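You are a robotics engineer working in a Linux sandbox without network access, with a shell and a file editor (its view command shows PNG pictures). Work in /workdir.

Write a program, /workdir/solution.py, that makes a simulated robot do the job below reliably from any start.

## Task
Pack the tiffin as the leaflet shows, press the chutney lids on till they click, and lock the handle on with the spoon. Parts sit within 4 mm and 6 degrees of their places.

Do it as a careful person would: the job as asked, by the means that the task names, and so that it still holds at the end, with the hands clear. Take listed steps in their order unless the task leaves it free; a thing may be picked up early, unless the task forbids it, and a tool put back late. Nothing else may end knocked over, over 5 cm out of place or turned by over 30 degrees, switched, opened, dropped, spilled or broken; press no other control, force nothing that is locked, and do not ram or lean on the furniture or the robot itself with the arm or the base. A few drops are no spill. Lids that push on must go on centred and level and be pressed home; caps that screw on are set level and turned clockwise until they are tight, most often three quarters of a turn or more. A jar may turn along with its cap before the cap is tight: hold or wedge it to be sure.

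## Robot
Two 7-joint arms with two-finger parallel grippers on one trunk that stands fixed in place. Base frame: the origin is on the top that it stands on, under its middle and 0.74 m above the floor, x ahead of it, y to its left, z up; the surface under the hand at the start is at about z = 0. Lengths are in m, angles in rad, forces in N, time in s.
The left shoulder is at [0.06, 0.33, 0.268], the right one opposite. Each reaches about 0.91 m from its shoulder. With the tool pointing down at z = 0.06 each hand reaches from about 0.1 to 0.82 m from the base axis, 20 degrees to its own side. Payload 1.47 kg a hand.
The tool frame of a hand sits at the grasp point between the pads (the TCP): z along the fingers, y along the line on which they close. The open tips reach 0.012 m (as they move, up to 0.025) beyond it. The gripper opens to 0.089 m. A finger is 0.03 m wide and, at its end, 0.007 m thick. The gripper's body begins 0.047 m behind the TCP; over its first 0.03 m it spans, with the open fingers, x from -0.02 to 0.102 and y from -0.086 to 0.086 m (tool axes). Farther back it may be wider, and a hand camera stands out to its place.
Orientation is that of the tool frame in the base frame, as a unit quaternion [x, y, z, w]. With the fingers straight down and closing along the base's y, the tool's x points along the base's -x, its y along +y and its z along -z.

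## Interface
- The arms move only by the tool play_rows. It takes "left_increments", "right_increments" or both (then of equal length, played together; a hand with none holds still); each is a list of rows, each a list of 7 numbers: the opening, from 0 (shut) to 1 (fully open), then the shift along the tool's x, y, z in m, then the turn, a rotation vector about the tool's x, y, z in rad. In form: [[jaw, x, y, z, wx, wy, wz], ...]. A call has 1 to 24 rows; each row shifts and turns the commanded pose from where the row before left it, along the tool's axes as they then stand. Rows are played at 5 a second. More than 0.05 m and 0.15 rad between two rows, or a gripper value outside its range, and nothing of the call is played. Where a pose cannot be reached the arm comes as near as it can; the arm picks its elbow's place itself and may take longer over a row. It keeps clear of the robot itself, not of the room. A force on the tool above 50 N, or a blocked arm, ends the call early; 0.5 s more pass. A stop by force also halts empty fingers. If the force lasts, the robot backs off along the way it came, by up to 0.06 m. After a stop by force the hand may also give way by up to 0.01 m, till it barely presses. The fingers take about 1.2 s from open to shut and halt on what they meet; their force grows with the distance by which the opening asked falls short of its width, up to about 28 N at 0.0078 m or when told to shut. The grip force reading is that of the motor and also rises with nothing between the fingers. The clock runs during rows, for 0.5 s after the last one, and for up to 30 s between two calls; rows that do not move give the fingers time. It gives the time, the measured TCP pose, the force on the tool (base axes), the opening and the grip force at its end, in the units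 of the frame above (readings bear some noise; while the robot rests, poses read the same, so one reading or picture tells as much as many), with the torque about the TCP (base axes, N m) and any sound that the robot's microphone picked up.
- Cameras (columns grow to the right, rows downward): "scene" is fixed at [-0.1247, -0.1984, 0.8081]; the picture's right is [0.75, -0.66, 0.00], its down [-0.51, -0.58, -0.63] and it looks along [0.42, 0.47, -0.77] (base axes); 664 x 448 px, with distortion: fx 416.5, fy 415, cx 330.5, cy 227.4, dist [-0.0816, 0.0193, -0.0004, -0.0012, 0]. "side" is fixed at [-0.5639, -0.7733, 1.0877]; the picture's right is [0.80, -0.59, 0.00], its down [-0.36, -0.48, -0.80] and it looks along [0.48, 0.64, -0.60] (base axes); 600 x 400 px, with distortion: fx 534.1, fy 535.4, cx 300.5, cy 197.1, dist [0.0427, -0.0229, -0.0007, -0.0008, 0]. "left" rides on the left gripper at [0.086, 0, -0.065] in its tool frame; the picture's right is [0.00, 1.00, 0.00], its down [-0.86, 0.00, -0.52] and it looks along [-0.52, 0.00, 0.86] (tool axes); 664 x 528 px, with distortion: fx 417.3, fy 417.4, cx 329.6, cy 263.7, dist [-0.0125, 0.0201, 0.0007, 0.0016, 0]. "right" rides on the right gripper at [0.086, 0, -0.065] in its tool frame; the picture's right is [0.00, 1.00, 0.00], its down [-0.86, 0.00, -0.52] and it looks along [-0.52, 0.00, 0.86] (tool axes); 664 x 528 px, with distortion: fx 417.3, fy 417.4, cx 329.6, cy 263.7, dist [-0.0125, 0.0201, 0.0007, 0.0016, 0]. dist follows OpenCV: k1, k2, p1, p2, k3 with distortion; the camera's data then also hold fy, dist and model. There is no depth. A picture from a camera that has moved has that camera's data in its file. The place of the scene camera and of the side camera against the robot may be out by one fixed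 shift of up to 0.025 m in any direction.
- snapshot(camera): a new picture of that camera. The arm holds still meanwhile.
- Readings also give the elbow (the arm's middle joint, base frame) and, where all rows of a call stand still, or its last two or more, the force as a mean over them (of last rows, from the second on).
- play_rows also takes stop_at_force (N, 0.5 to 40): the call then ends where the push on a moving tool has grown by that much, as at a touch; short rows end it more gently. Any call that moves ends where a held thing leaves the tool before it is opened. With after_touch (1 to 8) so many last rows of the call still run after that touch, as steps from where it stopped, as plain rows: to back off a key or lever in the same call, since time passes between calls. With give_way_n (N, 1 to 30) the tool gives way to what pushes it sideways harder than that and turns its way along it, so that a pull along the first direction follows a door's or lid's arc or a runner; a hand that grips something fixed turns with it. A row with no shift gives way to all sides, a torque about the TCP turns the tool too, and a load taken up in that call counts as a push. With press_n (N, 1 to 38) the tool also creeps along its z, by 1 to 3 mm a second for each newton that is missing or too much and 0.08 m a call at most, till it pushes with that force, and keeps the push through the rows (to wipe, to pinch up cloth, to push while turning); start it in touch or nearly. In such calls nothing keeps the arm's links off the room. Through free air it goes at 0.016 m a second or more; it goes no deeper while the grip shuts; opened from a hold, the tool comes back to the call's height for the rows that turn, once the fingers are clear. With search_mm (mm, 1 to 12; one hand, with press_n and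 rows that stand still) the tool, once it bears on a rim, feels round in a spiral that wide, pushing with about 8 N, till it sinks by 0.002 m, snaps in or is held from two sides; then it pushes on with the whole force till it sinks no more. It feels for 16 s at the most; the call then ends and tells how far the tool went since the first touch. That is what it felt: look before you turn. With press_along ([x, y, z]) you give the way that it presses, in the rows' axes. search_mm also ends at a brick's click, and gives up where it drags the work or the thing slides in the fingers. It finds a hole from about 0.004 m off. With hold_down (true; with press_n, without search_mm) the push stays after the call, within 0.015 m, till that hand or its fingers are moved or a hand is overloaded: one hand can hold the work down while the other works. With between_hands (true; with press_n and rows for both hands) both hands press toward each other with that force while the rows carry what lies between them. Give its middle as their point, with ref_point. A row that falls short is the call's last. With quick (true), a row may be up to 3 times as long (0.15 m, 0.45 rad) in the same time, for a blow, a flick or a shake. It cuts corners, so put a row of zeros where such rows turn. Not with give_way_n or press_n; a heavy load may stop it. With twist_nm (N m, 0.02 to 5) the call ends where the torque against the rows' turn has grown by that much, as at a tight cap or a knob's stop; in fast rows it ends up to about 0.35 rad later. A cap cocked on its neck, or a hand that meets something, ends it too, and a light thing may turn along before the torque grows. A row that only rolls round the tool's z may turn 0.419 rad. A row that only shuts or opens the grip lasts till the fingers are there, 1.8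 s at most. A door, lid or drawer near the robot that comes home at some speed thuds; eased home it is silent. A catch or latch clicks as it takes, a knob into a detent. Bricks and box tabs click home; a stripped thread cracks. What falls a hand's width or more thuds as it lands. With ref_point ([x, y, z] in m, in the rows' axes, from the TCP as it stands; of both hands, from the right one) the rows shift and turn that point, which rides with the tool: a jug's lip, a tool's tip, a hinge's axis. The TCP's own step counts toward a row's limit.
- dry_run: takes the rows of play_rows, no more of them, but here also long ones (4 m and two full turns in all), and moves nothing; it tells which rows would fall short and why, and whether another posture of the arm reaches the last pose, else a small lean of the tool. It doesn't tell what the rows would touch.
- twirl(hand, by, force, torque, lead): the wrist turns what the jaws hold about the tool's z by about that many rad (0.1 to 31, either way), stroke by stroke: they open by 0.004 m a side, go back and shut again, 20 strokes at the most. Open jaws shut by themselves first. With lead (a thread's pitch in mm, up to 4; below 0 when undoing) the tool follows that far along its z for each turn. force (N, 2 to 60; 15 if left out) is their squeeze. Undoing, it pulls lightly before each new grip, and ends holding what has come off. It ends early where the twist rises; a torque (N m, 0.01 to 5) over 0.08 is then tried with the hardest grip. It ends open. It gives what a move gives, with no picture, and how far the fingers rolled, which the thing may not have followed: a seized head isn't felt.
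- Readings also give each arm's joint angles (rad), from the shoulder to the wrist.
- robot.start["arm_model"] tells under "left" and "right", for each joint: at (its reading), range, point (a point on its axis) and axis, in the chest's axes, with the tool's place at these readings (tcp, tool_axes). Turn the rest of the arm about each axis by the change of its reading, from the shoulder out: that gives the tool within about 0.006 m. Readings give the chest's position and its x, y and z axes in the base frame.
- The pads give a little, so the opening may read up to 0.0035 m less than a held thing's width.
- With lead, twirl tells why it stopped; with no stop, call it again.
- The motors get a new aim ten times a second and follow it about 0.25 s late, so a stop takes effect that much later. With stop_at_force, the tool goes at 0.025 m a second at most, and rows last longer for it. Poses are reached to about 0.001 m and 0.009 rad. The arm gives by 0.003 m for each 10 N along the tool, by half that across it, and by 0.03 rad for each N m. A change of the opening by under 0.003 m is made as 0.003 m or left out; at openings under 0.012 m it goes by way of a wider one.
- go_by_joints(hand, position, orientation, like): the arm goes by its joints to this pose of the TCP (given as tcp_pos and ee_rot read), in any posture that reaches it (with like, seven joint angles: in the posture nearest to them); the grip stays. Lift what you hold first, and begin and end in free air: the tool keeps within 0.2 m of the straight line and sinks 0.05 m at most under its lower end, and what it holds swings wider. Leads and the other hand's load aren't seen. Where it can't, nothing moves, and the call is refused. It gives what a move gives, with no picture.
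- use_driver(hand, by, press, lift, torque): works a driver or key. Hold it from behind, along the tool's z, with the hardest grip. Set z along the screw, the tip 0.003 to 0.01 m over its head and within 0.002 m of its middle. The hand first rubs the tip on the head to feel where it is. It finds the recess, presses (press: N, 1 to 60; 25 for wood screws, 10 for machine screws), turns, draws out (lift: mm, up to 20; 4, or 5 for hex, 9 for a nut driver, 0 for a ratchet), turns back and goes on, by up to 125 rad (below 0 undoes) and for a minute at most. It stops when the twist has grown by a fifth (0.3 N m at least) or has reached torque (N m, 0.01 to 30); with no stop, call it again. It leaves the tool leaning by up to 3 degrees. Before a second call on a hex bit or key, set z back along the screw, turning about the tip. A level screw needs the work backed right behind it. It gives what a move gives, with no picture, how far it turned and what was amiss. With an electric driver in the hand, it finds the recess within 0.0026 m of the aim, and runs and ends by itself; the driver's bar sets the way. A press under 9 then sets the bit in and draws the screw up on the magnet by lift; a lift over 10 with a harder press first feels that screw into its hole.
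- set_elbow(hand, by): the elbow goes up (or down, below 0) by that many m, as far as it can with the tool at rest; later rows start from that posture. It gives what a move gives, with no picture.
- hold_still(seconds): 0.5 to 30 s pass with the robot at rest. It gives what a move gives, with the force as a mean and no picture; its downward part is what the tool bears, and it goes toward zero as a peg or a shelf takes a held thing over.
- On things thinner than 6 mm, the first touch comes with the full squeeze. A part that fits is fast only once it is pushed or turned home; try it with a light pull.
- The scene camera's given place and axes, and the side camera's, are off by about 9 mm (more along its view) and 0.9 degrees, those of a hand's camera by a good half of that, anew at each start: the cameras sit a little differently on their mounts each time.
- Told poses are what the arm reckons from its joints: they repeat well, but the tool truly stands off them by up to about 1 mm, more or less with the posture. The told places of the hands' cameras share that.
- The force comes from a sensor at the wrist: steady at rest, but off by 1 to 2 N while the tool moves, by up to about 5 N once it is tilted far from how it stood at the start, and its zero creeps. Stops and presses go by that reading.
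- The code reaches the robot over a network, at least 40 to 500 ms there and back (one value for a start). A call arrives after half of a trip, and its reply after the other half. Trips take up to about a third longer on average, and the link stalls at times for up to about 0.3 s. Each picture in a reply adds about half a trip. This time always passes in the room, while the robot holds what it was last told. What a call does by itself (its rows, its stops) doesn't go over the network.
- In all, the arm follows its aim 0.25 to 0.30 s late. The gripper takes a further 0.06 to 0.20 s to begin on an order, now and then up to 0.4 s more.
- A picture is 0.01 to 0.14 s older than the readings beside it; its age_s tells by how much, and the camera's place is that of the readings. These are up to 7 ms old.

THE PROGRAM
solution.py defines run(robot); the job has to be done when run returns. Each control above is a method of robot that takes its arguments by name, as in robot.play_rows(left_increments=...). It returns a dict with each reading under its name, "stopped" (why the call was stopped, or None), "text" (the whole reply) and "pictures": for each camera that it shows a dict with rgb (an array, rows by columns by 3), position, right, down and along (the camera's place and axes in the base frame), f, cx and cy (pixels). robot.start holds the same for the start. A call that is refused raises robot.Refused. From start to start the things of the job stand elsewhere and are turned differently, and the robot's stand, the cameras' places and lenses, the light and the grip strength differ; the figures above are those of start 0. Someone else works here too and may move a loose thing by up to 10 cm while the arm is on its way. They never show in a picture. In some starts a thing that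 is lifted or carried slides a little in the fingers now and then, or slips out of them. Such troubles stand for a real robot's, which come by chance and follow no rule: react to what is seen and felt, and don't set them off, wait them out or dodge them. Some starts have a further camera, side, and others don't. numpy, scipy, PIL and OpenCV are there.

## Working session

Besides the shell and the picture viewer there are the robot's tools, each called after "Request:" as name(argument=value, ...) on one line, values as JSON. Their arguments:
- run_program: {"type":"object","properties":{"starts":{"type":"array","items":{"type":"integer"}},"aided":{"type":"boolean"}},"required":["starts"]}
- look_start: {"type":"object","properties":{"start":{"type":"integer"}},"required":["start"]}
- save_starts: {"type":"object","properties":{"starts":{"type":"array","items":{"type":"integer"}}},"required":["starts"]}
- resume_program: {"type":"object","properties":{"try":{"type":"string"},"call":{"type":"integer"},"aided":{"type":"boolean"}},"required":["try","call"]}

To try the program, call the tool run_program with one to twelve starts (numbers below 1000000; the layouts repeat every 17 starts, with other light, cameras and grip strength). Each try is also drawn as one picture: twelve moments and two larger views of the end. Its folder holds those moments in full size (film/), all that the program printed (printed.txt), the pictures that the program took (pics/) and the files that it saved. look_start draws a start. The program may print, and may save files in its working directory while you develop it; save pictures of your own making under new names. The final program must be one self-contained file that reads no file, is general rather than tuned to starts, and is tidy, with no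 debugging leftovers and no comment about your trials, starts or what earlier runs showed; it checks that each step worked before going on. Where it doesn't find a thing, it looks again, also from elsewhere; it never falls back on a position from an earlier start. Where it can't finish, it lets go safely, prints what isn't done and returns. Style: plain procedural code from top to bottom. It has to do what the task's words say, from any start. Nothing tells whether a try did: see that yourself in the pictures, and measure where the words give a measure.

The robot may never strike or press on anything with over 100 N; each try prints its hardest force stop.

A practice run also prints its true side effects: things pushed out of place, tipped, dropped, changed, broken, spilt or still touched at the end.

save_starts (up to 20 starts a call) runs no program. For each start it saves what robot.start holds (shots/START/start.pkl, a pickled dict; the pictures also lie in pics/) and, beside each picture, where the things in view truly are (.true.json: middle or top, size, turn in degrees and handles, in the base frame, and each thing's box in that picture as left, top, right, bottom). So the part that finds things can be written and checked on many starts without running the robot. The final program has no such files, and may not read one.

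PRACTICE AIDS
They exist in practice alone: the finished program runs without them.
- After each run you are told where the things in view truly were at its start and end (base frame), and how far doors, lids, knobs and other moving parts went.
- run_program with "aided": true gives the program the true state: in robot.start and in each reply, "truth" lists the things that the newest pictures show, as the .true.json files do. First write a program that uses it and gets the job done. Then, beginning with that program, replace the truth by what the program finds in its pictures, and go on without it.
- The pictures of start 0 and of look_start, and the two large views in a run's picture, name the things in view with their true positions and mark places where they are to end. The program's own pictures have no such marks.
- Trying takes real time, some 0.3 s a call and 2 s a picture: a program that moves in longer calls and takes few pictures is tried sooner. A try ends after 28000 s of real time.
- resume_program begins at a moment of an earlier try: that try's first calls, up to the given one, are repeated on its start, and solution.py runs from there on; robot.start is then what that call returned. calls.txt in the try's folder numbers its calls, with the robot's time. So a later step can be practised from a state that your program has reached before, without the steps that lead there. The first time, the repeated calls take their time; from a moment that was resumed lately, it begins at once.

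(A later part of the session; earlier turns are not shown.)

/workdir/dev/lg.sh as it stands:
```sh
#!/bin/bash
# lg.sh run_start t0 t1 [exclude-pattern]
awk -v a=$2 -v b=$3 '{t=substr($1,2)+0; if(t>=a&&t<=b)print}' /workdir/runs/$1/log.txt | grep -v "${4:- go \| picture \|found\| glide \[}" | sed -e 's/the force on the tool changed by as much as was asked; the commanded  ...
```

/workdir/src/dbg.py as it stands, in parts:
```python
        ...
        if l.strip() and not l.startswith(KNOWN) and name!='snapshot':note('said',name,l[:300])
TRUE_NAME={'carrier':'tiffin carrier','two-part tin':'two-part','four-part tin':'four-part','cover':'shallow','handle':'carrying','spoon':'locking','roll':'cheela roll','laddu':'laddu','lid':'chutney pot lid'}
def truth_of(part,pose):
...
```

```bash
cd /workdir; dev/lg.sh 025_start17 290 430 | head -50; echo ------; dev/lg.sh 025_start21 280 520 | head -70
```

```text
[296.9] REBASE [-0.3 2. 1.9]
[307.3] said play_rows stopped in row 17 (left hand): FORCE
[307.3] glide stop [-0.3 1.5 5. ] [ 0. 0.5 -0.1]
[307.3] lowered lower tin [0. 0.] 1.5 at [-0.2 1. ] lead [ 0.1 -0.5] [ 0. 0.5 -0.1] [-0.08, -0.02, 0.0]
[318.0] REBASE [-0.6 1.3 -2. ]
[318.9] route left 0 1
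[322.5] route left 0 1
[328.2] track carrier 0.73 moved [-0.4 -0.1 -0.6 0. 0. 14.8] true [-0.4 -0.2 0.8] y0.1 t0/0 inspect
[328.2] track lower tin 0.95 moved [ 0.2 0.1 0.3 -0. -0. 7.8] true [ 0.4 -0.3 0. ] y-0.4 t0/0 inspect
[328.2] ! lower tin l seen [0.2 0.1 0.3] true [ 1. -0. 0.] y0.0 t0/0
[328.2] plan first roll 4.4 left [-1.4388 0.4329 2.4173 2.3634 2.8293 -1.1308 1.1778] [-2.4052 0.4652 2.5023 2.4073 2.8419 -1.135 -1.2672] False
[330.6] route left 0 3
[336.9] route left 0 1
[338.2] route left 0 1
[349.9] track first roll 0.86 moved [ 0.9 0.9 0. 0. -0. -5.5] true [-1. 0.2 0.4] y0.5 t0/0 pick first roll
[359.7] grip 0.0253 0.0259 1.0 [ 0.1 -0.1 0.3]
[364.4] grip 0.0237 0.0247 2.9 [-0.3 0.1 0.6]
[375.5] REBASE [ 0.5 -0.1 -2.1]
[376.5] route left 0 1
[380.3] route left 0 1
[383.5] hold first roll 0.67 0.23 off grip [ 0.3 0.8 0.8 0. -10.2 0.7] slid [ 0.5 0.6 0. 0. -4.9 -1. ] true [ 0.1 -0.3 1. ] y-0.3 t0/0 0.0247
[383.5] track lower tin 0.93 moved [ 0.3 -0.1 0. -0. -0. -1.1] true [ 0.1 -0.2 0. ] y-0.3 t0/0 hold first roll
[392.9] hold first roll 0.8 0.53 off grip [ 0. 0.7 0.4 0. -8.1 0.4] slid [ 0.7 0.4 0.4 0. -2.9 -0.7] true [ 0.1 -0.4 0.3] y-0.3 t1/0 0.0247
[392.9] track lower tin 0.6 moved [ 0.1 0.5 0. -0. 0. 1.4] true [ 0. -0.7 0. ] y-0.4 t0/0 hold first roll
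[403.6] REBASE [ 0.3 1.7 -0.8]
[405.0] lowered first roll [0. 0.] -0.1 at [-0.3 -1.9] lead [-0.2 -1. ] [ 0. 0. -0.6] [0.0, 0.02, 0.0]
[412.3] REBASE [-0.1 -1. 1.8]
[414.8] route left 0 3
[421.4] route left 0 2
[428.8] track carrier 0.68 moved [-0. 0.1 0.4 0. -0. 0.8] true [-0.4 -0.3 0.4] y0.0 t0/0 inspect
[428.8] track lower tin 0.95 moved [-0.3 -0.4 -0.1 0. -0. -2.4] true [ 0.3 -0.4 -0.3] y-0.3 t0/0 inspect
[428.8] track first roll 0.72 moved [ 1.6 -1.7 -0. -0. 0. -0.2] true [ 0.1 -1.8 0.7] y-0.3 t31/0 inspect
[428.8] ! first roll l seen [ 1.6 -1.7 -0. ] true [ 2.3 -3. 1. ] y0.0 t31/0
[428.8] plan second roll inf None None None False
[428.8] ! no way second roll
[428.8] ! second roll l seen [125.8 -2. -6.9] true [ 2.3 35. 1. ] y0.0 t31/0
[428.8] plan second roll inf None None None False
------
[288.3] REBASE [-1.5 -0.3 1.5]
[299.7] said play_rows stopped in row 20 (right hand): FORCE
[299.7] glide stop [-0.6 0.1 3.9] [-0.2 -0.3 -0.3]
[299.7] lowered lower tin [0. 0.] 0.4 at [-0.4 -0.1] lead [ 0.2 -0.1] [-0.2 -0.3 -0.3] [0.09, -0.03, 0.0]
[310.6] REBASE [-1.7 -0.8 -2.1]
[311.7] route right 0 1
[315.9] route right 0 1
[322.4] track carrier 0.73 moved [-0.3 -0. -0.5 0. 0. -4.4] true [-0.6 -0.3 0.8] y0.2 t0/0 inspect
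[322.4] track lower tin 0.9 moved [ -0.2 -0.2 0. 0. -0. -13. ] true [-0.4 -0.1 0.3] y-0.0 t0/0 inspect
[322.4] ! lower tin r seen [-0.2 -0.2 0. ] true [0. 0. 0.] y-1.0 t0/0
[322.4] plan first roll 2.9 right [ 1.0433 -0.5524 -0. 2.5571 0. 1.1369 0.8343] [ 1.4136 -0.0805 -0. 2.1418 -0. 1.0803 1.2561] False
[325.2] route right 0 1
[328.0] route right 0 1
[330.1] route right 0 1
[340.1] track first roll 0.82 moved [ 0.1 0.1 0. 0. -0. -2.9] true [0.1 0. 0.1] y0.2 t0/0 pick first roll
[351.0] grip 0.0253 0.0257 1.2 [0. 0.2 0.6]
[352.2] said play_rows stopped in row 1 (right hand): the held thing left the tool; the commanded pose is now the measured one
[352.2] glide stop [-0.4 -0.2 1.8] [0. 0. 0.4]
[362.8] route right 0 1
[364.2] route right 0 1
[369.9] hold first roll 0.0 0.03 off grip [ 2.1 -1.9 0.6 -0. -33. -25. ] slid [ -7.1 -2.1 0.1 1.1 -120. 21.6] true [ -59.5 182. -186.2] y3.1 t0/0 0.0248
[374.1] hold first roll 0.01 -0.02 off grip [ 1.7 -0.4 0.6 -0. -38.4 -4.2] slid [ -6.6 -0.5 -0. 0.2 -125.4 0.8] true [ -59.4 181.9 -189.4] y3.1 t0/0 0.0248
[377.1] ! FAILED first roll [ 58.8 -181.4 -5.7] y3.0 t0/0
[377.1] route right 0 1
[397.0] said play_rows stopped in row 12 (right hand): FORCE
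[397.0] glide stop [0.4 0.2 7. ] [0.5 0.2 0.3]
[397.0] lowered first roll [0. 0.] 3.5 at [ 0.1 -0. ] lead [-0.3 -0.3] [0.5 0.2 0.3] [-0.05, 0.08, -0.01]
[407.7] route right 0 1
[410.3] route right 0 1
[415.7] route right 0 1
[423.3] ! search first roll 0 0.81 [ 0.2162 -0.0617 0.004 ] [-0.2 -0.2 0. ] y0.2 t0/0
[423.3] route right 0 1
[428.6] route right 0 1
[435.1] track carrier 0.73 moved [-0.2 -0.1 0.1 0. 0. 0.2] true [-0.5 -0.3 0.7] y0.2 t0/0 inspect
[435.1] track lower tin 0.91 moved [ 0. 0. -0.1 0. -0. -1.3] true [-0.3 -0.1 0.3] y0.0 t0/0 inspect
[435.1] ! first roll r seen [ 59.3 -181.1 -5.8] true [ 56.5 -182.3 -6. ] y2.0 t0/0
[435.1] plan first roll 2.9 right [ 1.0436 -0.5519 0. 2.5568 -0. 1.1368 0.8375] [ 1.4138 -0.0807 -0. 2.142 -0. 1.0803 1.2573] False
[437.7] route right 0 1
[440.5] route right 0 1
[442.1] route right 0 1
[453.4] track first roll 0.8 moved [ 0.1 0.3 0. -0. -0. -1.4] true [ 0.1 -0.1 0. ] y0.3 t0/0 pick first roll
[465.4] said play_rows stopped in row 3 (right hand): the held thing left the tool; the commanded pose is now the measured one
[466.9] grip 0.0253 0.0257 1.4 [ 0. -0.1 0.4]
[478.7] route right 0 1
[481.2] route right 0 1
[485.7] hold first roll 0.03 -0.03 off grip [ 0.6 -1.5 -0.1 -0. -74.1 -12.9] slid [ -2.1 -1.7 0.3 0.4 -139.3 14. ] true [ -58.9 181.1 -187.1] y2.9 t0/0 0.0251
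[489.9] hold first roll 0.02 -0.03 off grip [ 4. -1.4 0. -0. -14.2 7.5] slid [ -6.6 -1.5 0.2 -0.3 -79.5 -6.5] true [ -59. 181.1 -190.3] y2.9 t0/0 0.0251
[493.0] ! FAILED first roll [ 59.1 -181.3 -5.7] y3.0 t0/0
[493.0] route right 0 1
[513.1] said play_rows stopped in row 13 (right hand): FORCE
[513.1] glide stop [ 0.8 -0.1 6.3] [ 0.1 -0.3 0. ]
[513.1] lowered first roll [0. 0.] 2.8 at [ 0.5 -0.1] lead [-0.3 -0. ] [ 0.1 -0.3 0. ] [0.04, 0.01, -0.01]
```

```bash
cd /workdir; grep -h "grip 0\|left the tool\|lowered\|hold first" runs/025_start21/log.txt | sed -e 's/  */ /g' -e 's/; the commanded.*//' | cut -c1-150 | head -75
```

```text
[253.6] grip 0.0 0.0043 26.2 [-0.1 0.2 0.2]
[299.7] lowered lower tin [0. 0.] 0.4 at [-0.4 -0.1] lead [ 0.2 -0.1] [-0.2 -0.3 -0.3] [0.09, -0.03, 0.0]
[351.0] grip 0.0253 0.0257 1.2 [0. 0.2 0.6]
[352.2] said play_rows stopped in row 1 (right hand): the held thing left the tool
[369.9] picture 39 right hold first roll
[369.9] hold first roll 0.0 0.03 off grip [ 2.1 -1.9 0.6 -0. -33. -25. ] slid [ -7.1 -2.1 0.1 1.1 -120. 21.6] true [ -59.5 182. -186.2] y3.1 t0/0 0.02
[374.1] picture 40 right hold first roll
[374.1] hold first roll 0.01 -0.02 off grip [ 1.7 -0.4 0.6 -0. -38.4 -4.2] slid [ -6.6 -0.5 -0. 0.2 -125.4 0.8] true [ -59.4 181.9 -189.4] y3.1 t0/0 0
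[397.0] lowered first roll [0. 0.] 3.5 at [ 0.1 -0. ] lead [-0.3 -0.3] [0.5 0.2 0.3] [-0.05, 0.08, -0.01]
[465.4] said play_rows stopped in row 3 (right hand): the held thing left the tool
[466.9] grip 0.0253 0.0257 1.4 [ 0. -0.1 0.4]
[485.7] picture 49 right hold first roll
[485.7] hold first roll 0.03 -0.03 off grip [ 0.6 -1.5 -0.1 -0. -74.1 -12.9] slid [ -2.1 -1.7 0.3 0.4 -139.3 14. ] true [ -58.9 181.1 -187.1] y2.9 t0/
[489.9] picture 50 right hold first roll
[489.9] hold first roll 0.02 -0.03 off grip [ 4. -1.4 0. -0. -14.2 7.5] slid [ -6.6 -1.5 0.2 -0.3 -79.5 -6.5] true [ -59. 181.1 -190.3] y2.9 t0/0 0.02
[513.1] lowered first roll [0. 0.] 2.8 at [ 0.5 -0.1] lead [-0.3 -0. ] [ 0.1 -0.3 0. ] [0.04, 0.01, -0.01]
[585.7] grip 0.0253 0.0257 0.4 [-0.4 -0.2 0.7]
[591.0] said play_rows stopped in row 3 (right hand): the held thing left the tool
[592.5] grip 0.0237 0.024 0.8 [-0.4 -0.2 0.3]
[597.1] grip 0.022099999999999998 0.0216 2.4 [-0.4 -0.2 0.5]
[645.3] grip 0.0253 0.0257 0.4 [-0.4 -0.8 -0.1]
[650.0] grip 0.0237 0.0235 0.4 [-0.2 -0.7 0. ]
[654.7] grip 0.022099999999999998 0.0224 1.0 [-0.4 -0.9 0.4]
[655.9] said play_rows stopped in row 1 (right hand): the held thing left the tool
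[673.7] picture 62 right hold first roll
[673.7] hold first roll 0.03 -0.04 off grip [ 4.9 1.3 0.8 0. -12.4 14.3] slid [ -8.1 1.1 -0.6 -0.6 -91. -15.7] true [ -58.1 180.2 -187.3] y2.8 t1/0 0.
[677.8] picture 63 right hold first roll
[677.8] hold first roll 0.02 -0.04 off grip [ 4.1 0.9 0.7 0. -28.1 5.2] slid [ -7. 0.6 -0.5 -0.2 -106.8 -6.7] true [ -58.3 180.1 -190.1] y2.8 t1/0 0.0
[739.1] grip 0.0253 0.0257 0.2 [-0.4 -0.9 0.3]
[743.8] grip 0.0237 0.024 0.8 [-0.7 -0.8 0.4]
[748.6] grip 0.022099999999999998 0.0219 1.7 [-0.6 -0.7 0.7]
[796.9] grip 0.0253 0.0257 0.5 [-0.1 -0.9 0.3]
[801.5] grip 0.0237 0.024 0.5 [-0.3 -0.9 0.2]
[806.6] grip 0.022099999999999998 0.0224 1.1 [-0.1 -0.7 0.1]
[807.8] said play_rows stopped in row 1 (right hand): the held thing left the tool
[824.2] picture 75 right hold first roll
[824.2] hold first roll 0.04 -0.04 off grip [ 3.7 -1.1 0.9 -0. -14.3 -30.4] slid [ -8.3 -1.5 -1.6 1.3 -99.8 30.9] true [ -57.1 176.6 -187. ] y2.6 t1/0
[828.3] picture 76 right hold first roll
[828.3] hold first roll 0.01 -0.04 off grip [ 3.5 0.5 -0.2 0. 9.9 -12.4] slid [ -8.6 0.1 -0.4 0.5 -75.6 12.9] true [ -57.1 176.6 -189.9] y2.6 t1/0 0.0
[851.6] lowered first roll [0. 0.] 3.1 at [-0.1 0.2] lead [ 0.2 -1. ] [-0.5 -1.1 -0.4] [0.17, -0.07, 0.01]
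[920.2] grip 0.0253 0.0251 0.1 [-0.8 -1. 0. ]
[924.9] grip 0.0237 0.0235 0.7 [-0.8 -0.8 0.3]
[930.2] said play_rows stopped in row 3 (right hand): the held thing left the tool
[931.8] grip 0.022099999999999998 0.0224 0.5 [-0.7 -0.9 0. ]
[952.8] picture 85 right hold first roll
[952.8] hold first roll 0.06 -0.06 off grip [ 4.7 -0.1 0.5 -0. -28. -8.1] slid [ -4.3 -0. -3.6 0. -34.6 7. ] true [ -57. 176.4 -186.6] y1.5 t1/0 0.022
[957.0] picture 86 right hold first roll
[957.0] hold first roll 0.02 -0.04 off grip [ 4.9 0.4 0.7 0. -15.9 -4.8] slid [ -4.7 0.4 -3.7 0. -22.5 3.6] true [ -57.1 176. -189.5] y1.5 t1/0 0.0224
[985.3] lowered first roll [0. 0.] -3.7 at [0.2 0.1] lead [ 0. -0.5] [-0.7 -0.6 0. ] [0.11, -0.12, 0.01]
[1054.0] grip 0.0253 0.0251 0.0 [-0.6 -0.7 0. ]
[1058.7] grip 0.0237 0.0232 0.1 [-0.7 -0.7 0. ]
[1063.4] grip 0.022099999999999998 0.0224 0.1 [-0.7 -0.7 -0.2]
[1084.4] picture 95 right hold first roll
[1084.4] hold first roll 0.04 -0.05 off grip [ 3. -0.9 0.1 -0. -21.3 -19. ] slid [ -4.5 -0.8 -3. 0.8 -89. 7.3] true [ -57.8 173. -187.7] y1.8 t1/0 0.0
[1088.5] picture 96 right hold first roll
[1088.5] hold first roll 0.07 -0.05 off grip [ 4.4 -0.7 0.6 -0. -24. -6.3] slid [ -5.8 -0.6 -3.4 0.4 -91.7 -5.5] true [ -57.7 172.9 -189.7] y1.8 t1/0 
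[1117.0] lowered first roll [0. 0.] -4.1 at [ 0.5 -0.3] lead [ 0.8 -0. ] [-0.8 -0.6 -0.2] [0.12, -0.13, 0.0]
[1185.8] grip 0.0253 0.0251 0.3 [-0.6 -0.8 -0.4]
[1190.5] grip 0.0237 0.0235 0.0 [-0.6 -0.8 -0.4]
[1195.4] grip 0.022099999999999998 0.0224 0.4 [-0.6 -0.8 -0.4]
[1216.5] picture 105 right hold first roll
[1216.5] hold first roll 0.04 -0.05 off grip [ 4.8 0.2 0.7 0. -7.7 -8.6] slid [ -6.1 0.3 -3. 0.3 -66.7 -0.6] true [ -58.9 171. -186.8] y2.1 t1/0 0.022
[1220.6] picture 106 right hold first roll
[1220.6] hold first roll 0.05 -0.03 off grip [ 1.8 -0.5 0.4 -0. -31.2 -7.7] slid [ -2.6 -0.5 -2.7 0.4 -90.1 -1.5] true [ -58.9 171. -189.9] y2.1 t1/0 
[1249.1] lowered first roll [0. 0.] -4.3 at [-0.7 0.2] lead [ 0.9 -0.3] [-0.7 -0.7 -0.5] [0.12, -0.09, 0.01]
[1317.4] grip 0.0253 0.0257 0.0 [-0.8 -0.8 -0.4]
[1322.1] grip 0.0237 0.0235 0.0 [-0.7 -0.9 -0.5]
[1326.9] grip 0.022099999999999998 0.0224 0.0 [-0.8 -0.9 -0.6]
[1346.6] picture 115 right hold first roll
[1346.6] hold first roll 0.1 -0.02 off grip [ -4.9 1.3 -0.7 0. -10.6 -17.7] slid [ 2.4 1.4 -0.3 0.3 -43.1 17.2] true [ 58.5 -169. -186.4] y1.8 t1/0 0.
[1350.8] picture 116 right hold first roll
[1350.8] hold first roll 0.02 -0.02 off grip [ 1.7 -2.2 -0.7 -0. -0.1 2.2] slid [ -4.5 -2.1 -0.2 -0. -32.6 -2.6] true [ 58.7 -168.6 -189.3] y1.8 t1/0 
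[1377.9] lowered first roll [0. 0.] -3.8 at [0.3 0. ] lead [0.2 0.3] [-0.6 -1.3 -0.6] [0.21, -0.09, 0.0]
[1443.7] grip 0.0253 0.0257 0.0 [-0.7 -1.3 -0.4]
[1448.3] grip 0.0237 0.0235 0.3 [-0.8 -1.4 -0.4]
```

```bash
cd /workdir; for r in runs/023_* runs/025_start{17,20,22,24}; do echo $r; grep -h "grip 0.02\|left the tool" $r/log.txt | sed -e 's/  */ /g' -e 's/; the commanded.*//' -e 's/said play_rows stopped in//' -e 's/ \[.*\]$//' -e 's/the held thing//' -e 's/\(0\.0[0-9][0-9][0-9]\)[0-9]*/\1/' | tr '\n' ';' | cut -c1-1100; echo; done
```

```text
runs/023_start17
[351.8] grip 0.0253 0.0259 1.4;[452.8] grip 0.0253 0.0257 2.0;[1270.4] grip 0.0296 0.0317 5.4;[1332.5] grip 0.0256 0.0276 3.7;[1375.0] grip 0.0296 0.0319 4.4;[1433.4] grip 0.0256 0.0281 6.0;[1470.1] grip 0.0256 0.0269 2.3;[1518.9] grip 0.0296 0.0319 5.9;

runs/023_start18
[313.6] grip 0.0253 0.0256 2.4;[411.9] grip 0.0253 0.0256 1.6;[1258.7] grip 0.0296 0.0316 6.4;[1319.1] grip 0.0256 0.0265 2.6;[1358.9] grip 0.0256 0.0265 2.0;[1406.1] grip 0.0296 0.0323 11.9;[1470.5] grip 0.0256 0.0265 1.3;[1512.3] grip 0.0256 0.026 3.0;[1554.9] grip 0.0256 0.0265 2.1;[1599.4]  row 3 (left hand):  left the tool;[1600.7] grip 0.0256 0.026 1.0;[1605.1] grip 0.024 0.0252 2.2;[1648.4] grip 0.0256 0.026 1.2;[1691.3] grip 0.0256 0.026 1.0;[1695.2] grip 0.024 0.0248 2.5;[1738.3] grip 0.0256 0.0252 0.1;[1743.2]  row 3 (left hand):  left the tool;[1744.4] grip 0.024 0.0248 1.2;[1793.5] grip 0.0256 0.026 5.0;[1836.2] grip 0.0296 0.0321 9.6;[1892.8] grip 0.0256 0.0276 5.2;[1929.9] grip 0.0256 0.0267 3.6;[1965.3] grip 0.0256 0.0256 0.2;[1969.2] grip 0.024 0.0256 4.4;[2013.5] grip 0.0296 0.0321 7.5;

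runs/023_start19
[335.1] grip 0.0253 0.0259 1.5;[410.6]  row 3 (right hand):  left the tool;[411.9] grip 0.0253 0.0259 0.4;[415.8] grip 0.0237 0.0245 1.3;[1094.5] grip 0.0296 0.0317 3.4;[1154.6] grip 0.0256 0.0276 4.8;[1192.0] grip 0.0256 0.0283 4.6;[1239.0] grip 0.0296 0.0307 3.2;[1299.7] grip 0.0256 0.0281 4.3;[1337.1] grip 0.0256 0.0281 4.6;[1377.7] grip 0.0296 0.0312 3.1;[1378.6]  row 3 (left hand):  left the tool;[1460.9] grip 0.0296 0.0317 4.9;[1529.7] grip 0.0296 0.0317 3.3;[1591.5] grip 0.0256 0.0281 6.5;

runs/023_start20
[333.9] grip 0.0253 0.0259 1.4;[413.5] grip 0.0253 0.0259 2.0;[1211.0] grip 0.0296 0.0317 2.2;[1277.0] grip 0.0256 0.0268 2.4;[1327.6] grip 0.0296 0.0317 3.5;[1397.8] grip 0.0256 0.0275 4.0;[1442.3] grip 0.0256 0.0256 0.8;[1446.8] grip 0.024 0.0256 3.5;[1499.3] grip 0.0296 0.0324 5.0;

runs/023_start21
[459.4] grip 0.0253 0.0251 1.6;[545.3] grip 0.0253 0.0251 2.4;

runs/023_start22
[312.0] grip 0.0253 0.0256 2.0;[390.4] grip 0.0253 0.0253 2.0;[408.1]  row 6 (right hand):  left the tool;

runs/025_start17
[359.7] grip 0.0253 0.0259 1.0;[364.4] grip 0.0237 0.0247 2.9;

runs/025_start20
[334.0] grip 0.0253 0.0259 2.0;[425.0] grip 0.0253 0.0259 1.9;[1883.7] grip 0.0296 0.0311 3.5;[1901.3] grip 0.0296 0.0311 1.9;[1918.6] grip 0.0296 0.0311 1.8;[2000.7] grip 0.0296 0.0324 4.4;[2017.6] grip 0.0296 0.032 4.3;[2035.0] grip 0.0296 0.0324 5.3;[2112.4] grip 0.0256 0.0272 2.7;[2165.3] grip 0.0296 0.0324 5.0;[2182.9] grip 0.0296 0.0328 7.1;[2200.0] grip 0.0296 0.0324 6.1;[2285.2] grip 0.0296 0.0317 2.7;[2302.6] grip 0.0296 0.0317 3.7;[2319.9] grip 0.0296 0.0317 4.1;[2397.3] grip 0.0256 0.0281 4.6;

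runs/025_start22
[316.1] grip 0.0253 0.0256 1.9;[403.5]  row 3 (right hand):  left the tool;[404.8] grip 0.0253 0.0256 1.4;[511.1] grip 0.0253 0.0256 1.2;[512.1]  row 1 (right hand):  left the tool;[626.6] grip 0.0253 0.0256 0.7;[630.9] grip 0.0237 0.024 2.8;[1385.1] grip 0.0296 0.0317 7.6;[1401.3] grip 0.0296 0.0317 7.7;[1417.5] grip 0.0296 0.0312 5.0;[1418.5]  row 1 (left hand):  left the tool;[1516.3] grip 0.0296 0.0307 4.6;[1532.4] grip 0.0296 0.0307 3.5;[1548.5] grip 0.0296 0.0307 3.3;[1619.4] grip 0.0256 0.0285 6.7;[1663.0] grip 0.0296 0.0312 3.7;[1679.6] grip 0.0296 0.0312 10.4;[1695.6] grip 0.0296 0.0312 7.9;[1708.8] said go_by_joints stopped (left hand):  left the tool;[1708.8] ! go left [ 0.83 -0.68 -0. 2.63 0. 1.2 0.02] 1.135 stopped (left hand):  left the tool;[1778.3] grip 0.0296 0.0317 5.2;[1795.2] grip 0.0296 0.0312 3.4;[1811.7] grip 0.0296 0.0312 4.3;[1881.8] grip 0.0256 0.0269 3.2;[1918.8] grip 0.0256 0.0269 3.4;[1960.2] grip 0.0296 0.032 7.0;[1976.6] grip 0.0296 0.0301 1.1;[1992.8] grip 0.0296 0.0301 0.0;[1996.9] grip 0.028 0.0301 4.7;[2063.2] grip 0.0256 0.0269 3.2;[2099.0] grip 0.

runs/025_start24
[313.6] grip 0.0253 0.0255 1.6;[314.5]  row 1 (right hand):  left the tool;[417.3] grip 0.0253 0.0255 0.9;[421.4] grip 0.0237 0.0243 3.4;[525.1] grip 0.0253 0.0261 1.5;[526.2]  row 1 (left hand):  left the tool;[623.1]  row 3 (left hand):  left the tool;[624.3] grip 0.0253 0.0252 1.4;[722.3] grip 0.0253 0.0255 0.5;[726.5] grip 0.0237 0.0237 2.3;[900.2]  row 1 (left hand):  left the tool;[1451.8] grip 0.0296 0.0321 7.0;[1467.1] grip 0.0296 0.0315 5.3;[1468.0]  row 1 (left hand):  left the tool;[1513.3] grip 0.0296 0.03 1.4;[1529.0] grip 0.0296 0.03 1.4;[1544.4] grip 0.0296 0.03 1.2;[1642.4] grip 0.0296 0.0297 0.5;[1646.3] grip 0.028 0.0291 3.5;[1661.4] grip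 0.0296 0.03 0.1;[1665.5] grip 0.028 0.0297 3.7;[1680.6] grip 0.0296 0.03 0.6;[1684.6] grip 0.028 0.03 4.6;[1750.0] grip 0.0256 0.0279 5.6;[1789.4] grip 0.0296 0.0315 5.5;[1804.7] grip 0.0296 0.0315 5.5;[1820.8] grip 0.0296 0.0315 5.7;[1827.8] said go_by_joints stopped (left hand):  left the tool;[1827.8] ! go left [ 0.43 -0.49 0.43 2.2 0.2 1.4 1.76] 0.666 stopped (left hand):  left the tool;[2032.7] grip 0.0296 0.0297 1.2;[2048.1] 
```

```bash
cd /workdir; for s in 20 22 24; do echo "== $s"; grep -h "laddu" runs/025_start$s/log.txt | grep "hold [a-z]* laddu [0-9]\|lowered\|seen" | sed -e 's/  */ /g' -e 's/slid \[[^]]*\]//' -e 's/ laddu//' -e 's/\(lead \[[^]]*\]\).*/\1/' | cut -c1-140; done | head -90
```

```text
== 20
[1936.6] hold first 0.81 0.73 off grip [-1.1 -0.7 0.8 -0. -0. -0. ]  true [ 0.6 -0.5 -2.8] y0.0 t34/0 0.0311
[1941.9] hold first 0.78 0.69 off grip [-1.2 -0.4 1.2 -0. -0. -0. ]  true [ 0.7 -0.6 -2.8] y0.0 t34/0 0.0311
[1953.8] lowered first [0. 0.] 0.7 at [ 0. -0.3] lead [0.1 0.2]
[1970.8] ! first r seen [ 1.5 -0.9 0. ] true [ 1.7 -2.6 -1.5] y0.0 t35/0
[2053.0] hold second 0.74 0.6 off grip [-1. 0.8 0.2 -0. -0. 0. ]  true [ 0.9 0.6 -2.7] y0.0 t35/0 0.0324
[2058.5] hold second 0.83 0.71 off grip [-1.9 0.9 0.8 -0. -0. 0. ]  true [ 1.4 0.3 -3. ] y0.0 t35/0 0.0324
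[2070.4] lowered second [0. 0.] 0.5 at [-0.6 0.3] lead [-0. 0.4]
[2086.9] ! second r seen [-1.6 -1.7 -0. ] true [-1.6 -2.4 -1.5] y0.0 t35/0
[2131.5] ! second r seen [-1.1 1. 0. ] true [-0.6 -0.4 -1.5] y0.0 t39/0
[2217.3] hold third 0.74 0.69 off grip [-2.2 0.7 0.6 -0. -0. 0. ]  true [ 1. 0.3 -2.5] y0.0 t35/0 0.0324
[2222.6] hold third 0.82 0.75 off grip [-2.3 0.6 0.4 -0. -0. 0. ]  true [ 0.5 0.5 -2.7] y0.0 t35/0 0.0324
[2234.4] lowered third [0. 0.] 0.0 at [ 0.1 -0.3] lead [-0.4 -0.2]
[2255.5] ! third r seen [-1.1 -0.7 0. ] true [-1.4 -1.4 -1.5] y0.0 t35/0
[2336.8] hold fourth 0.84 0.72 off grip [-1.3 0.4 2.4 0. -0. 0. ]  true [ 1.4 -0.1 -2.5] y0.0 t34/0 0.0317
[2342.2] hold fourth 0.86 0.78 off grip [-1.4 0.3 2.2 0. -0. 0. ]  true [ 2. 0.1 -2.7] y0.0 t34/0 0.0317
[2354.1] lowered fourth [0. 0.] 0.1 at [-0.1 -0.2] lead [0. 0.]
[2371.5] ! fourth r seen [ 2.2 0.4 -0. ] true [ 2.4 -0.6 -1.5] y0.0 t35/0
[2420.2] ! fourth r seen [-0.1 -0.5 -0. ] true [-0.6 -1.6 -1.5] y0.0 t35/0
== 22
[1433.4] hold first 0.15 0.04 off grip [-3. 0.4 -0.3 0. 0. 0. ]  true [ 198.3 -177.9 -188.6] y0.0 t35/0 0.0291
[1436.7] hold first 0.14 0.09 off grip [-3.5 0.4 0.1 0. 0. 0. ]  true [ 198.5 -177.7 -190.9] y0.0 t35/0 0.0291
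[1457.5] lowered first [0. 0.] 4.8 at [-0. 0.3] lead [0.1 0.6]
[1488.6] ! first l seen [248.3 -94.2 -94.1] true [248.2 -94.5 -95.5] y0.0 t35/0
[1565.8] hold first 0.74 0.47 off grip [-1.7 -1.2 0.7 0. 0. -0. ]  true [-0.1 -0.4 -2.7] y0.0 t34/0 0.0307
[1570.6] hold first 0.73 0.45 off grip [-2.1 -1.3 0.9 -0. -0. -0. ]  true [ 0.1 -1. -2. ] y0.0 t35/0 0.0307
[1581.5] lowered first [0. 0.] -0.1 at [-0.1 0.4] lead [-0.4 0.4]
[1600.6] ! first l seen [ 1. -1.8 0. ] true [-0.6 -3.5 -1.5] y0.0 t35/0
[1635.6] ! first l seen [ 0.9 -1.1 0. ] true [-0.5 -2.5 -1.5] y0.0 t35/0
[1714.5] hold second 0.14 -0.02 off grip [-3.7 0.7 -0.4 0. 0. 0. ]  true [-62. -8.4 -94.4] y0.0 t35/0 0.028
[1717.7] hold second 0.15 -0.02 off grip [-4.9 0.9 -1. 0. 0. 0. ]  true [-62. -8.3 -97.4] y0.0 t35/0 0.028
[1748.6] ! second l seen [149.5 -31. -93.9] true [43.5 41.5 -1.5] y0.0 t35/0
[1827.5] hold second 0.7 0.55 off grip [-3.3 -1. 2.9 -0. 0. 0. ]  true [-1.2 0.1 -0. ] y0.0 t128/0 0.0312
[1832.4] hold second 0.63 0.3 off grip [-4.3 -0.6 3.7 0. 0. 0. ]  true [-1.7 -0.3 -0.5] y0.0 t128/0 0.0312
[1843.2] lowered second [0. 0.] 0.0 at [-0.4 0.4] lead [ 0. -0.4]
[1862.5] ! second l seen [ 4.5 -3.1 -0. ] true [ 2.6 -4.8 -1.5] y0.0 t137/0
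[1898.7] ! second l seen [-0.8 -2. 0. ] true [-1.3 -3.4 -1.5] y0.0 t137/0
[1934.8] ! second l seen [ 0.3 -1.7 0. ] true [-0.1 -2.5 -1.5] y0.0 t137/0
[2013.0] hold third 0.58 0.39 off grip [-1.3 -0.5 1.1 -0. -0. -0. ]  true [ 0.4 -0.7 -2.4] y0.0 t34/0 0.0301
[2017.8] hold third 0.69 0.62 off grip [-1.3 -1. 1.1 -0. -0. -0. ]  true [ 0.4 -0.7 -2.2] y0.0 t34/0 0.0301
[2028.7] lowered third [0. 0.] 0.0 at [-0. 0.4] lead [-0.3 -0.2]
[2043.7] ! third l seen [-1. 1.8 0. ] true [-1.5 0. -1.5] y0.0 t35/0
[2079.9] ! third l seen [-0.3 -0.2 0. ] true [-0.7 -2.1 -1.5] y0.0 t35/0
[2116.2] ! second l seen [ 1.1 -1.6 0. ] true [ 0.8 -2.6 -1.5] y0.0 t130/0
[2196.5] hold fourth 0.81 0.79 off grip [-1.9 0.4 1.4 0. -0. -0. ]  true [ 0.7 1. -2. ] y0.0 t35/0 0.0304
[2201.4] hold fourth 0.78 0.79 off grip [-1.8 0.3 1.2 0. -0. 0. ]  true [ 0.5 1.3 -1.8] y0.0 t35/0 0.0304
[2212.3] lowered fourth [0. 0.] -0.0 at [ 0.7 -0. ] lead [ 0.3 -0. ]
[2227.4] ! fourth l seen [1. 0.2 0. ] true [-0.6 -0.8 -1.5] y0.0 t35/0
== 24
[1486.8] ! first l seen [274.1 -3.4 -93.9] true [273.5 -3.2 -95.5] y0.0 t35/0
[1559.1] hold first 0.17 0.06 off grip [-4.2 0.1 -0.7 0. 0. 0. ]  true [ 256.6 -96.8 -188.3] y0.0 t35/0 0.0291
[1562.0] hold first 0.17 0.16 off grip [-5.8 -0.5 -1.1 -0. 0. -0. ]  true [ 256.5 -96.6 -191.6] y0.0 t35/0 0.0291
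[1583.8] lowered first [0. 0.] 0.7 at [ 0.1 -0.3] lead [-0.3 0. ]
[1617.8] ! first l seen [274. -0.3 -94.4] true [274.2 -0.1 -95.5] y0.0 t35/0
[1699.3] hold first 0.59 0.58 off grip [-0.8 1. 0.5 0. -0. 0. ]  true [-0.5 0.5 -2.2] y0.0 t32/0 0.03
[1703.9] hold first 0.66 0.65 off grip [-1.9 0.5 1.1 0. -0. 0. ]  true [-0.4 0.8 -2.6] y0.0 t32/0 0.03
[1714.1] lowered first [0. 0.] 0.6 at [ 0.3 -0.2] lead [ 0.2 -0.5]
[1732.7] ! first l seen [-3.9 2.9 0. ] true [-5. 1.6 -1.5] y0.0 t39/0
[1766.0] ! first l seen [-0.3 0. 0. ] true [-1.7 -2.2 -1.5] y0.0 t39/0
[1836.2] hold second 0.1 0.04 off grip [ 0.9 0.7 0.4 0. -0. 0. ]  true [-59.2 -16. -94.2] y0.0 t39/0 0.0288
[1839.1] hold second 0.09 0.04 off grip [-0.7 -0.6 -0.3 -0. 0. -0. ]  true [-59. -16. -97.] y0.0 t39/0 0.0288
[1858.5] lowered second [0. 0.] -3.7 at [-0.2 -0.1] lead [ 0.4 -0.1]
[1982.5] ! second l seen [467.5 18.1 -94.3] true [42.3 41.8 -1.5] y0.0 t39/0
[2084.8] hold second 0.68 0.61 off grip [-2.7 0. 1.7 0. -0. 0. ]  true [ 0.7 0. -3.9] y0.0 t58/0 0.0297
[2089.4] hold second 0.71 0.62 off grip [-2.2 0. 1.1 -0. -0. 0. ]  true [ 1.1 0.2 -3.8] y0.0 t58/0 0.0297
[2099.7] lowered second [0. 0.] 1.2 at [-0.1 -0.2] lead [-0.3 -0. ]
[2114.8] ! second r seen [-10.8 -5.6 -0. ] true [-9.7 -5.9 -0.5] y0.0 t84/0
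[2114.8] ! second r seen [-10.8 -5.6 -0. ] true [-9.7 -5.9 -0.5] y0.0 t84/0
```

```bash
cd /workdir; sed -n '/^def pick_up/,/^def measure_hold/p' src_bak2/m9_act.py | head -50
```

```text
def pick_up(part, plan):
    """Looks at the part under the hand and shuts the fingers on it; False, with the hand back up, if that fails."""
    hand = plan["hand"]
    part["pose"] = part["pose"] @ plan["pick_turn"]
    glide(hand, raised(part["pose"] @ plan["tool"], 0.056))
    state["tag"] = "pick " + part["name"]  #DBG
    pose = locate(part, [take_picture(hand)], (1 if part["packed"] else 4) * MM)
    if pose is None:
        part["lost"] = not part["packed"]
        withdraw(hand, plan["wide"], plan["over_part"])
        return False
    if not part["packed"]:
        part["pose"] = pose
    low = part["pose"] @ plan["tool"]
    if glide(hand, raised(low, 0.035)) and not glide(hand, low, 2.5 * MM, 4):
        glide(hand, raised(tool_now(hand), 1.5 * MM))
    if (tool_now(hand) - low)[2, 3] < 3.5 * MM and squeeze(hand, plan):
        plan["held"], plan["drop"] = inverse(plan["tool"]), drop_of(part, plan["tool"])
        return True
    state["refused"].append((hand, plan["over_part"]))
    withdraw(hand, plan["wide"], plan["over_part"])
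    return False


def measure_hold(part, plan):
```

```bash
cd /workdir; dev/lg.sh 025_start27 150 430 | head -30; echo ------; grep -h "lowered\|SHOVED\|leant\|FAILED" runs/025_start20/log.txt | sed -e 's/  */ /g' -e 's/lowered//' -e 's/chutney pot//' -e 's/play_rows//' -e 's/\] \[[-0-9., ]*,[^]]*\]$/]/' | cut -c1-110 | head -112
```

```text
[153.2] ! route right 0 None
[153.2] ! route right 1 None
[153.2] route right 0 1
[187.8] route right 0 1
[195.5] route right 0 3
[203.6] mount right [ 6.62 0.09 -5.85 -5.13 2.25 -5.58] 15 103 1999 1.2870633505907627
[203.6] plan lower tin inf None None None False
[203.6] ! no way lower tin
[203.6] ! lower tin r seen [ -47.9 -192.2 -4.4] true [139.5 -76.9 -4. ] y-82.0 t0/0
[203.6] plan lower tin inf None None None False
------
[282.9]  lower tin [0. 0.] -0.4 at [-0.1 0.1] lead [-0.2 0.2] [ 0.1 0. -0.1]
[372.9]  first roll [0. 0.] -0.2 at [-0.3 0.1] lead [ 0.2 -0.4] [ 0.1 -0.1 0.3]
[464.8]  second roll [0. 0.] -0.8 at [0.2 0.3] lead [ 0.4 -0.1] [-0.4 0.3 -0.4]
[557.5] said go_by_joints the left upper arm leant on something, up to 4 N
[585.6]  middle tin [0. 0.] 0.1 at [ 0.1 -0.3] lead [-0.3 -0.5] [-0.4 0.2 0.3]
[628.7] SHOVED tomato  [44. 40. 0.] 
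[629.9] SHOVED tomato  [24. 23. 0.] hold_still
[731.7] SHOVED tomato  [-2. -1. -1.] 
[737.2]  red pot [0. 0.] 0.1 at [-0.1 -0.2] lead [-0. -0.2] [ 0.3 -0.1 0.2]
[822.9]  green pot [0. 0.] 0.1 at [ 0.1 -0.6] lead [-0.2 -0.5] [ 0. 0.3 -0.3]
[922.2]  red lid [0. 0.] 6.2 at [0.3 0. ] lead [-0.2 0.4] [-0.3 0.5 0.1]
[928.1]  red lid [1. 0.] 6.6 at [0.6 0.4] lead [-0.6 0.5] [-0.2 0.2 0. ]
[933.6]  red lid [-0.2 1. ] 6.5 at [0.2 0.7] lead [-0.4 0.2] [-0.2 0.3 -0.1]
[940.9]  red lid [-0.9 -0.4] 2.1 at [-0.8 0.2] lead [-0.1 0.1] [-0.2 0.5 0.5]
[976.4] SHOVED tomato  [-1. -2. 0.] 
[1120.8]  green lid [0. 0.] 5.6 at [ 0.3 -0.2] lead [-0.9 0.2] [ 0.1 0.4 -0.3]
[1126.0]  green lid [1. 0.] 6.4 at [ 1. -0.2] lead [-1. 0.4] [-0.3 0.5 -0.1]
[1131.5]  green lid [-0.2 1. ] 6.7 at [-0.8 1.1] lead [-0.9 0.2] [-0.1 0.5 -0.1]
[1138.7]  green lid [-0.9 -0.4] 1.3 at [-0.2 -0.6] lead [-0.6 0.1] [0.1 0.2 0.3]
[1175.4] SHOVED mint  [-1. -2. 0.] 
[1274.7]  upper tin [0. 0.] 73.7 at [0.5 0.6] lead [-0.1 -0.2] [-0.4 1.1 -1.8]
[1280.5] SHOVED tiffin carrier [ 1. -2. 0.] 
[1280.5] SHOVED mint  [ 2. -1. 0.] 
[1280.5] SHOVED tomato  [ 2. -4. 0.] 
[1280.5]  upper tin [1. 0.] 60.4 at [1.3 0.1] lead [-0.3 -0.7] [0.5 0.4 0.3]
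[1285.3]  upper tin [-0.2 1. ] 60.4 at [0.2 0.6] lead [-0.2 -0.7] [-0.1 0. 0. ]
[1287.5] SHOVED tiffin carrier [ 2. -1. 0.] 
[1287.5] SHOVED tomato  [ 1. -2. 0.] 
[1288.5] SHOVED mint  [ 2. -1. 0.] 
[1290.0]  upper tin [-0.9 -0.4] 61.0 at [-0.6 -1.3] lead [ 0.3 -0.8] [ 0.1 1.1 -0.2]
[1294.7]  upper tin [ 0.6 -0.8] 63.1 at [ 0.9 -0.8] lead [-0.1 -0.8] [ 0. 0.8 -0.7]
[1299.4]  upper tin [0.6 0.8] 62.3 at [1. 0.9] lead [-0.4 -0.7] [-0.6 -0.1 0. ]
[1304.1]  upper tin [-0.9 0.4] 62.5 at [-0.6 0.5] lead [-0.3 -0.4] [ 0. 0.3 -0.8]
[1307.3] SHOVED tomato  [ 1. -2. 0.] 
[1308.9]  upper tin [-0.2 -1. ] 62.2 at [-0.5 -0.9] lead [-0.7 -0.6] [-0.1 0.7 -0.4]
[1313.7]  upper tin [2. 0.] 62.1 at [ 1.7 -0.2] lead [-0.4 -0.5] [-0.4 0.7 0.3]
[1318.4]  upper tin [0.8 1.8] 61.9 at [1. 1.3] lead [-0.4 -0.7] [-0.4 0.3 -0.4]
[1323.2]  upper tin [-1.3 1.5] 62.2 at [-1. 1.] lead [-0.2 -0.5] [ 0. 0.3 -0.1]
[1327.9]  upper tin [-1.9 -0.6] 62.5 at [-1.4 -0.6] lead [-0.2 -0.5] [ 0. 0.8 -0.5]
[1332.6] SHOVED tiffin carrier [ 1. -2. 0.] 
[1332.6]  upper tin [-0.3 -2. ] 62.3 at [ 0.1 -2. ] lead [-0.1 -1.3] [-0.3 1.8 -1.1]
[1337.4]  upper tin [ 1.7 -1.1] 62.6 at [ 2.2 -1.5] lead [-0.7 -1.1] [ 0.1 0.6 -0.6]
[1342.0]  upper tin [1.7 1.1] 62.2 at [1.9 0.9] lead [-0.4 -1. ] [-0.2 0.4 -1.2]
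[1346.8]  upper tin [-0.3 2. ] 62.2 at [-0. 1.2] lead [-0.5 -0.7] [ 0. -0.2 -0.9]
[1351.5]  upper tin [-1.9 0.6] 62.4 at [-1.3 -0.2] lead [-0.5 -0.9] [-0.3 0.6 -1.2]
[1356.4]  upper tin [-1.3 -1.5] 62.3 at [-1. -2.] lead [-0.7 -1.3] [-0.3 0.6 -0.3]
[1361.1]  upper tin [ 0.8 -1.8] 62.5 at [ 1.3 -1.7] lead [-0.7 -1.1] [-0.1 0.6 -1. ]
[1370.4] ! FAILED upper tin [ 5.7 -0.6 107.1] y3.9 t15/0
[1393.5]  upper tin [0. 0.] 3.8 at [-0. -0.] lead [0.9 0.2] [ 0.1 -0.1 -0.8]
[1520.6] SHOVED tomato  [ 1. -2. 0.] 
[1520.6]  upper tin [0. 0.] 70.5 at [0.5 0.6] lead [ 0.1 -0.2] [ 0. 1.2 -1.6]
[1523.8] SHOVED mint  [ 1. -2. 0.] 
[1526.1] SHOVED tiffin carrier [ 1. -2. 0.] 
[1526.1] SHOVED tomato  [ 0. -3. 0.] 
[1526.1]  upper tin [1. 0.] 60.0 at [1.5 0.3] lead [ 0.1 -0.4] [0.5 0.3 0.1]
[1530.6]  upper tin [-0.2 1. ] 61.5 at [0.4 0.9] lead [ 0.6 -0.8] [-0.1 0.2 -1.2]
[1535.6]  upper tin [-0.9 -0.4] 59.4 at [-0.6 -1.1] lead [-0.2 -0.6] [0.6 0.3 1.3]
[1540.3]  upper tin [ 0.6 -0.8] 59.0 at [ 1. -0.8] lead [-0.3 -1. ] [0.4 0.7 0.5]
[1545.0]  upper tin [0.6 0.8] 58.8 at [0.5 0.8] lead [-0.2 -0.7] [ 0. -0.2 -1.5]
[1550.0] SHOVED tomato  [-1. 2. 0.] 
[1550.0]  upper tin [-0.9 0.4] 57.5 at [-0.9 0.6] lead [-0.1 -1. ] [ 0.1 0.5 -0.9]
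[1554.7]  upper tin [-0.2 -1. ] 57.2 at [-0.2 -1.2] lead [-0.2 -1. ] [-0.1 0.6 -0.7]
[1559.6]  upper tin [2. 0.] 55.9 at [2.3 0.1] lead [-0. -1.] [ 0.1 -0.1 -1.5]
[1564.6]  upper tin [0.8 1.8] 52.4 at [1.4 2. ] lead [-0. -1.2] [ 0.1 0.8 -0.5]
[1569.3]  upper tin [-1.3 1.5] 52.9 at [-1.3 1.5] lead [-0. -0.7] [ 0. 0.2 -1.3]
[1574.2]  upper tin [-1.9 -0.6] 52.8 at [-1.3 -0.7] lead [-0.2 -1.1] [-0.1 0.1 -1.6]
[1579.0]  upper tin [-0.3 -2. ] 53.0 at [ 0.2 -2.2] lead [-0.3 -0.9] [ 0.1 0.8 -1. ]
[1584.0]  upper tin [ 1.7 -1.1] 49.7 at [ 1.9 -0.7] lead [ 0. -1.2] [-0.1 0.1 -1.2]
[1589.0]  upper tin [1.7 1.1] 46.1 at [2.4 0.9] lead [ 0.2 -1.1] [ 0. 1. -0.9]
[1594.2]  upper tin [-0.3 2. ] 42.5 at [0.5 2.6] lead [ 0.1 -0.8] [-0.3 1. -0.6]
[1599.2]  upper tin [-1.9 0.6] 40.4 at [-1.1 0.8] lead [ 0.1 -1.2] [-0.4 0.6 -0.7]
[1605.3] SHOVED mint  [ 0. -2. 0.] 
[1605.3] SHOVED tomato  [ 0. -3. 0.] 
[1607.4] SHOVED tiffin carrier [-1. -4. 0.] 
[1607.4] SHOVED mint  [-1. -3. 0.] 
[1607.4] SHOVED tomato  [ 0. -3. 0.] 
[1609.7]  upper tin [-1.3 -1.5] 10.3 at [-1.1 -2.5] lead [-0.3 0.6] [-0.5 0.1 -0.6]
[1615.5]  upper tin [ 0.8 -1.8] 11.0 at [ 0.5 -2. ] lead [0. 0.5] [-0.2 0.1 -0.5]
[1620.8] SHOVED tomato  [ 1. -2. 0.] 
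[1625.8] ! FAILED upper tin [ 17.9 0.9 109.1] y12.7 t47/0
[1631.6] SHOVED mint  [-1. 6. 0.] go_by_joints
[1631.6] SHOVED tomato  [ 1. 10. 0.] go_by_joints
[1643.3]  upper tin [0. 0.] 23.7 at [ 1. -0.2] lead [0.7 0.4] [-0.2 0.1 -0.4]
[1648.0]  upper tin [1. 0.] 23.8 at [ 0.7 -0.4] lead [0.6 0.1] [-0.3 -0.1 -0.8]
[1653.0]  upper tin [-0.2 1. ] 23.8 at [0.9 1.3] lead [0.5 0.2] [-0.6 0.2 0.1]
[1657.9]  upper tin [-0.9 -0.4] 23.7 at [ 0.1 -0.6] lead [0.7 0.6] [-0.3 -0.1 -0.2]
[1662.7]  upper tin [ 0.6 -0.8] 23.7 at [ 1.9 -0.2] lead [0.6 0.9] [-0.3 -0.5 -0.1]
[1667.2]  upper tin [0.6 0.8] 23.9 at [0.6 0.2] lead [0.6 0.8] [-0.6 -0.2 0.1]
[1672.0]  upper tin [-0.9 0.4] 23.8 at [-0.1 0.2] lead [0.6 0.6] [-0.4 -0.2 0. ]
[1676.6]  upper tin [-0.2 -1. ] 24.2 at [ 0.3 -0.9] lead [0.4 1. ] [-0.2 -0.5 -1.1]
[1681.4]  upper tin [2. 0.] 23.0 at [2.6 0.3] lead [0.4 0.8] [ 0. -0.2 0.3]
[1686.1]  upper tin [0.8 1.8] 22.7 at [1.1 2. ] lead [0.7 0.8] [-0.2 -0.5 -1.4]
[1695.2]  upper tin [-1.3 1.5] 7.4 at [-1.1 1.2] lead [0.9 0.9] [-0.3 -0.2 0. ]
[1801.1] SHOVED tiffin carrier [1. 3. 0.] 
[1801.1] SHOVED mint  [0. 2. 0.] 
[1801.1] SHOVED tomato  [0. 4. 0.] 
[1801.1]  upper tin [0. 0.] 39.8 at [0.8 1.3] lead [0.2 0.1] [ 0.6 -0.5 -1.1]
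[1812.8] SHOVED mint  [-2. -1. 0.] 
[1812.8] SHOVED tomato  [-2. -1. 0.] 
[1812.8]  upper tin [1. 0.] 3.7 at [ 0.8 -0. ] lead [ 0.3 -0.8] [-0.5 -0.8 -1. ]
[1816.1] SHOVED tiffin carrier [-2. 0. 0.] 
[1818.9]  upper tin [-0.2 1. ] 2.2 at [-0.6 1. ] lead [ 0.1 -0.6] [-0.4 -0.5 0.2]
[1953.8]  first laddu [0. 0.] 0.7 at [ 0. -0.3] lead [0.1 0.2] [0.4 0.4 0.5]
[2070.4]  second laddu [0. 0.] 0.5 at [-0.6 0.3] lead [-0. 0.4] [-0.2 0.1 0.1]
[2234.4]  third laddu [0. 0.] 0.0 at [ 0.1 -0.3] lead [-0.4 -0.2] [0.3 0. 0.2]
[2354.1]  fourth laddu [0. 0.] 0.1 at [-0.1 -0.2] lead [0. 0.] [0.1 0.4 0.3]
[2487.2]  cover [0. 0.] -0.3 at [-0.2 -0.4] lead [-0.5 0.5] [ 0. -0.2 0.9]
[2560.1]  handle [0. 0.] -0.5 at [0.5 0.2] lead [-0. -0.1] [ 0.2 -0.2 0.7]
```

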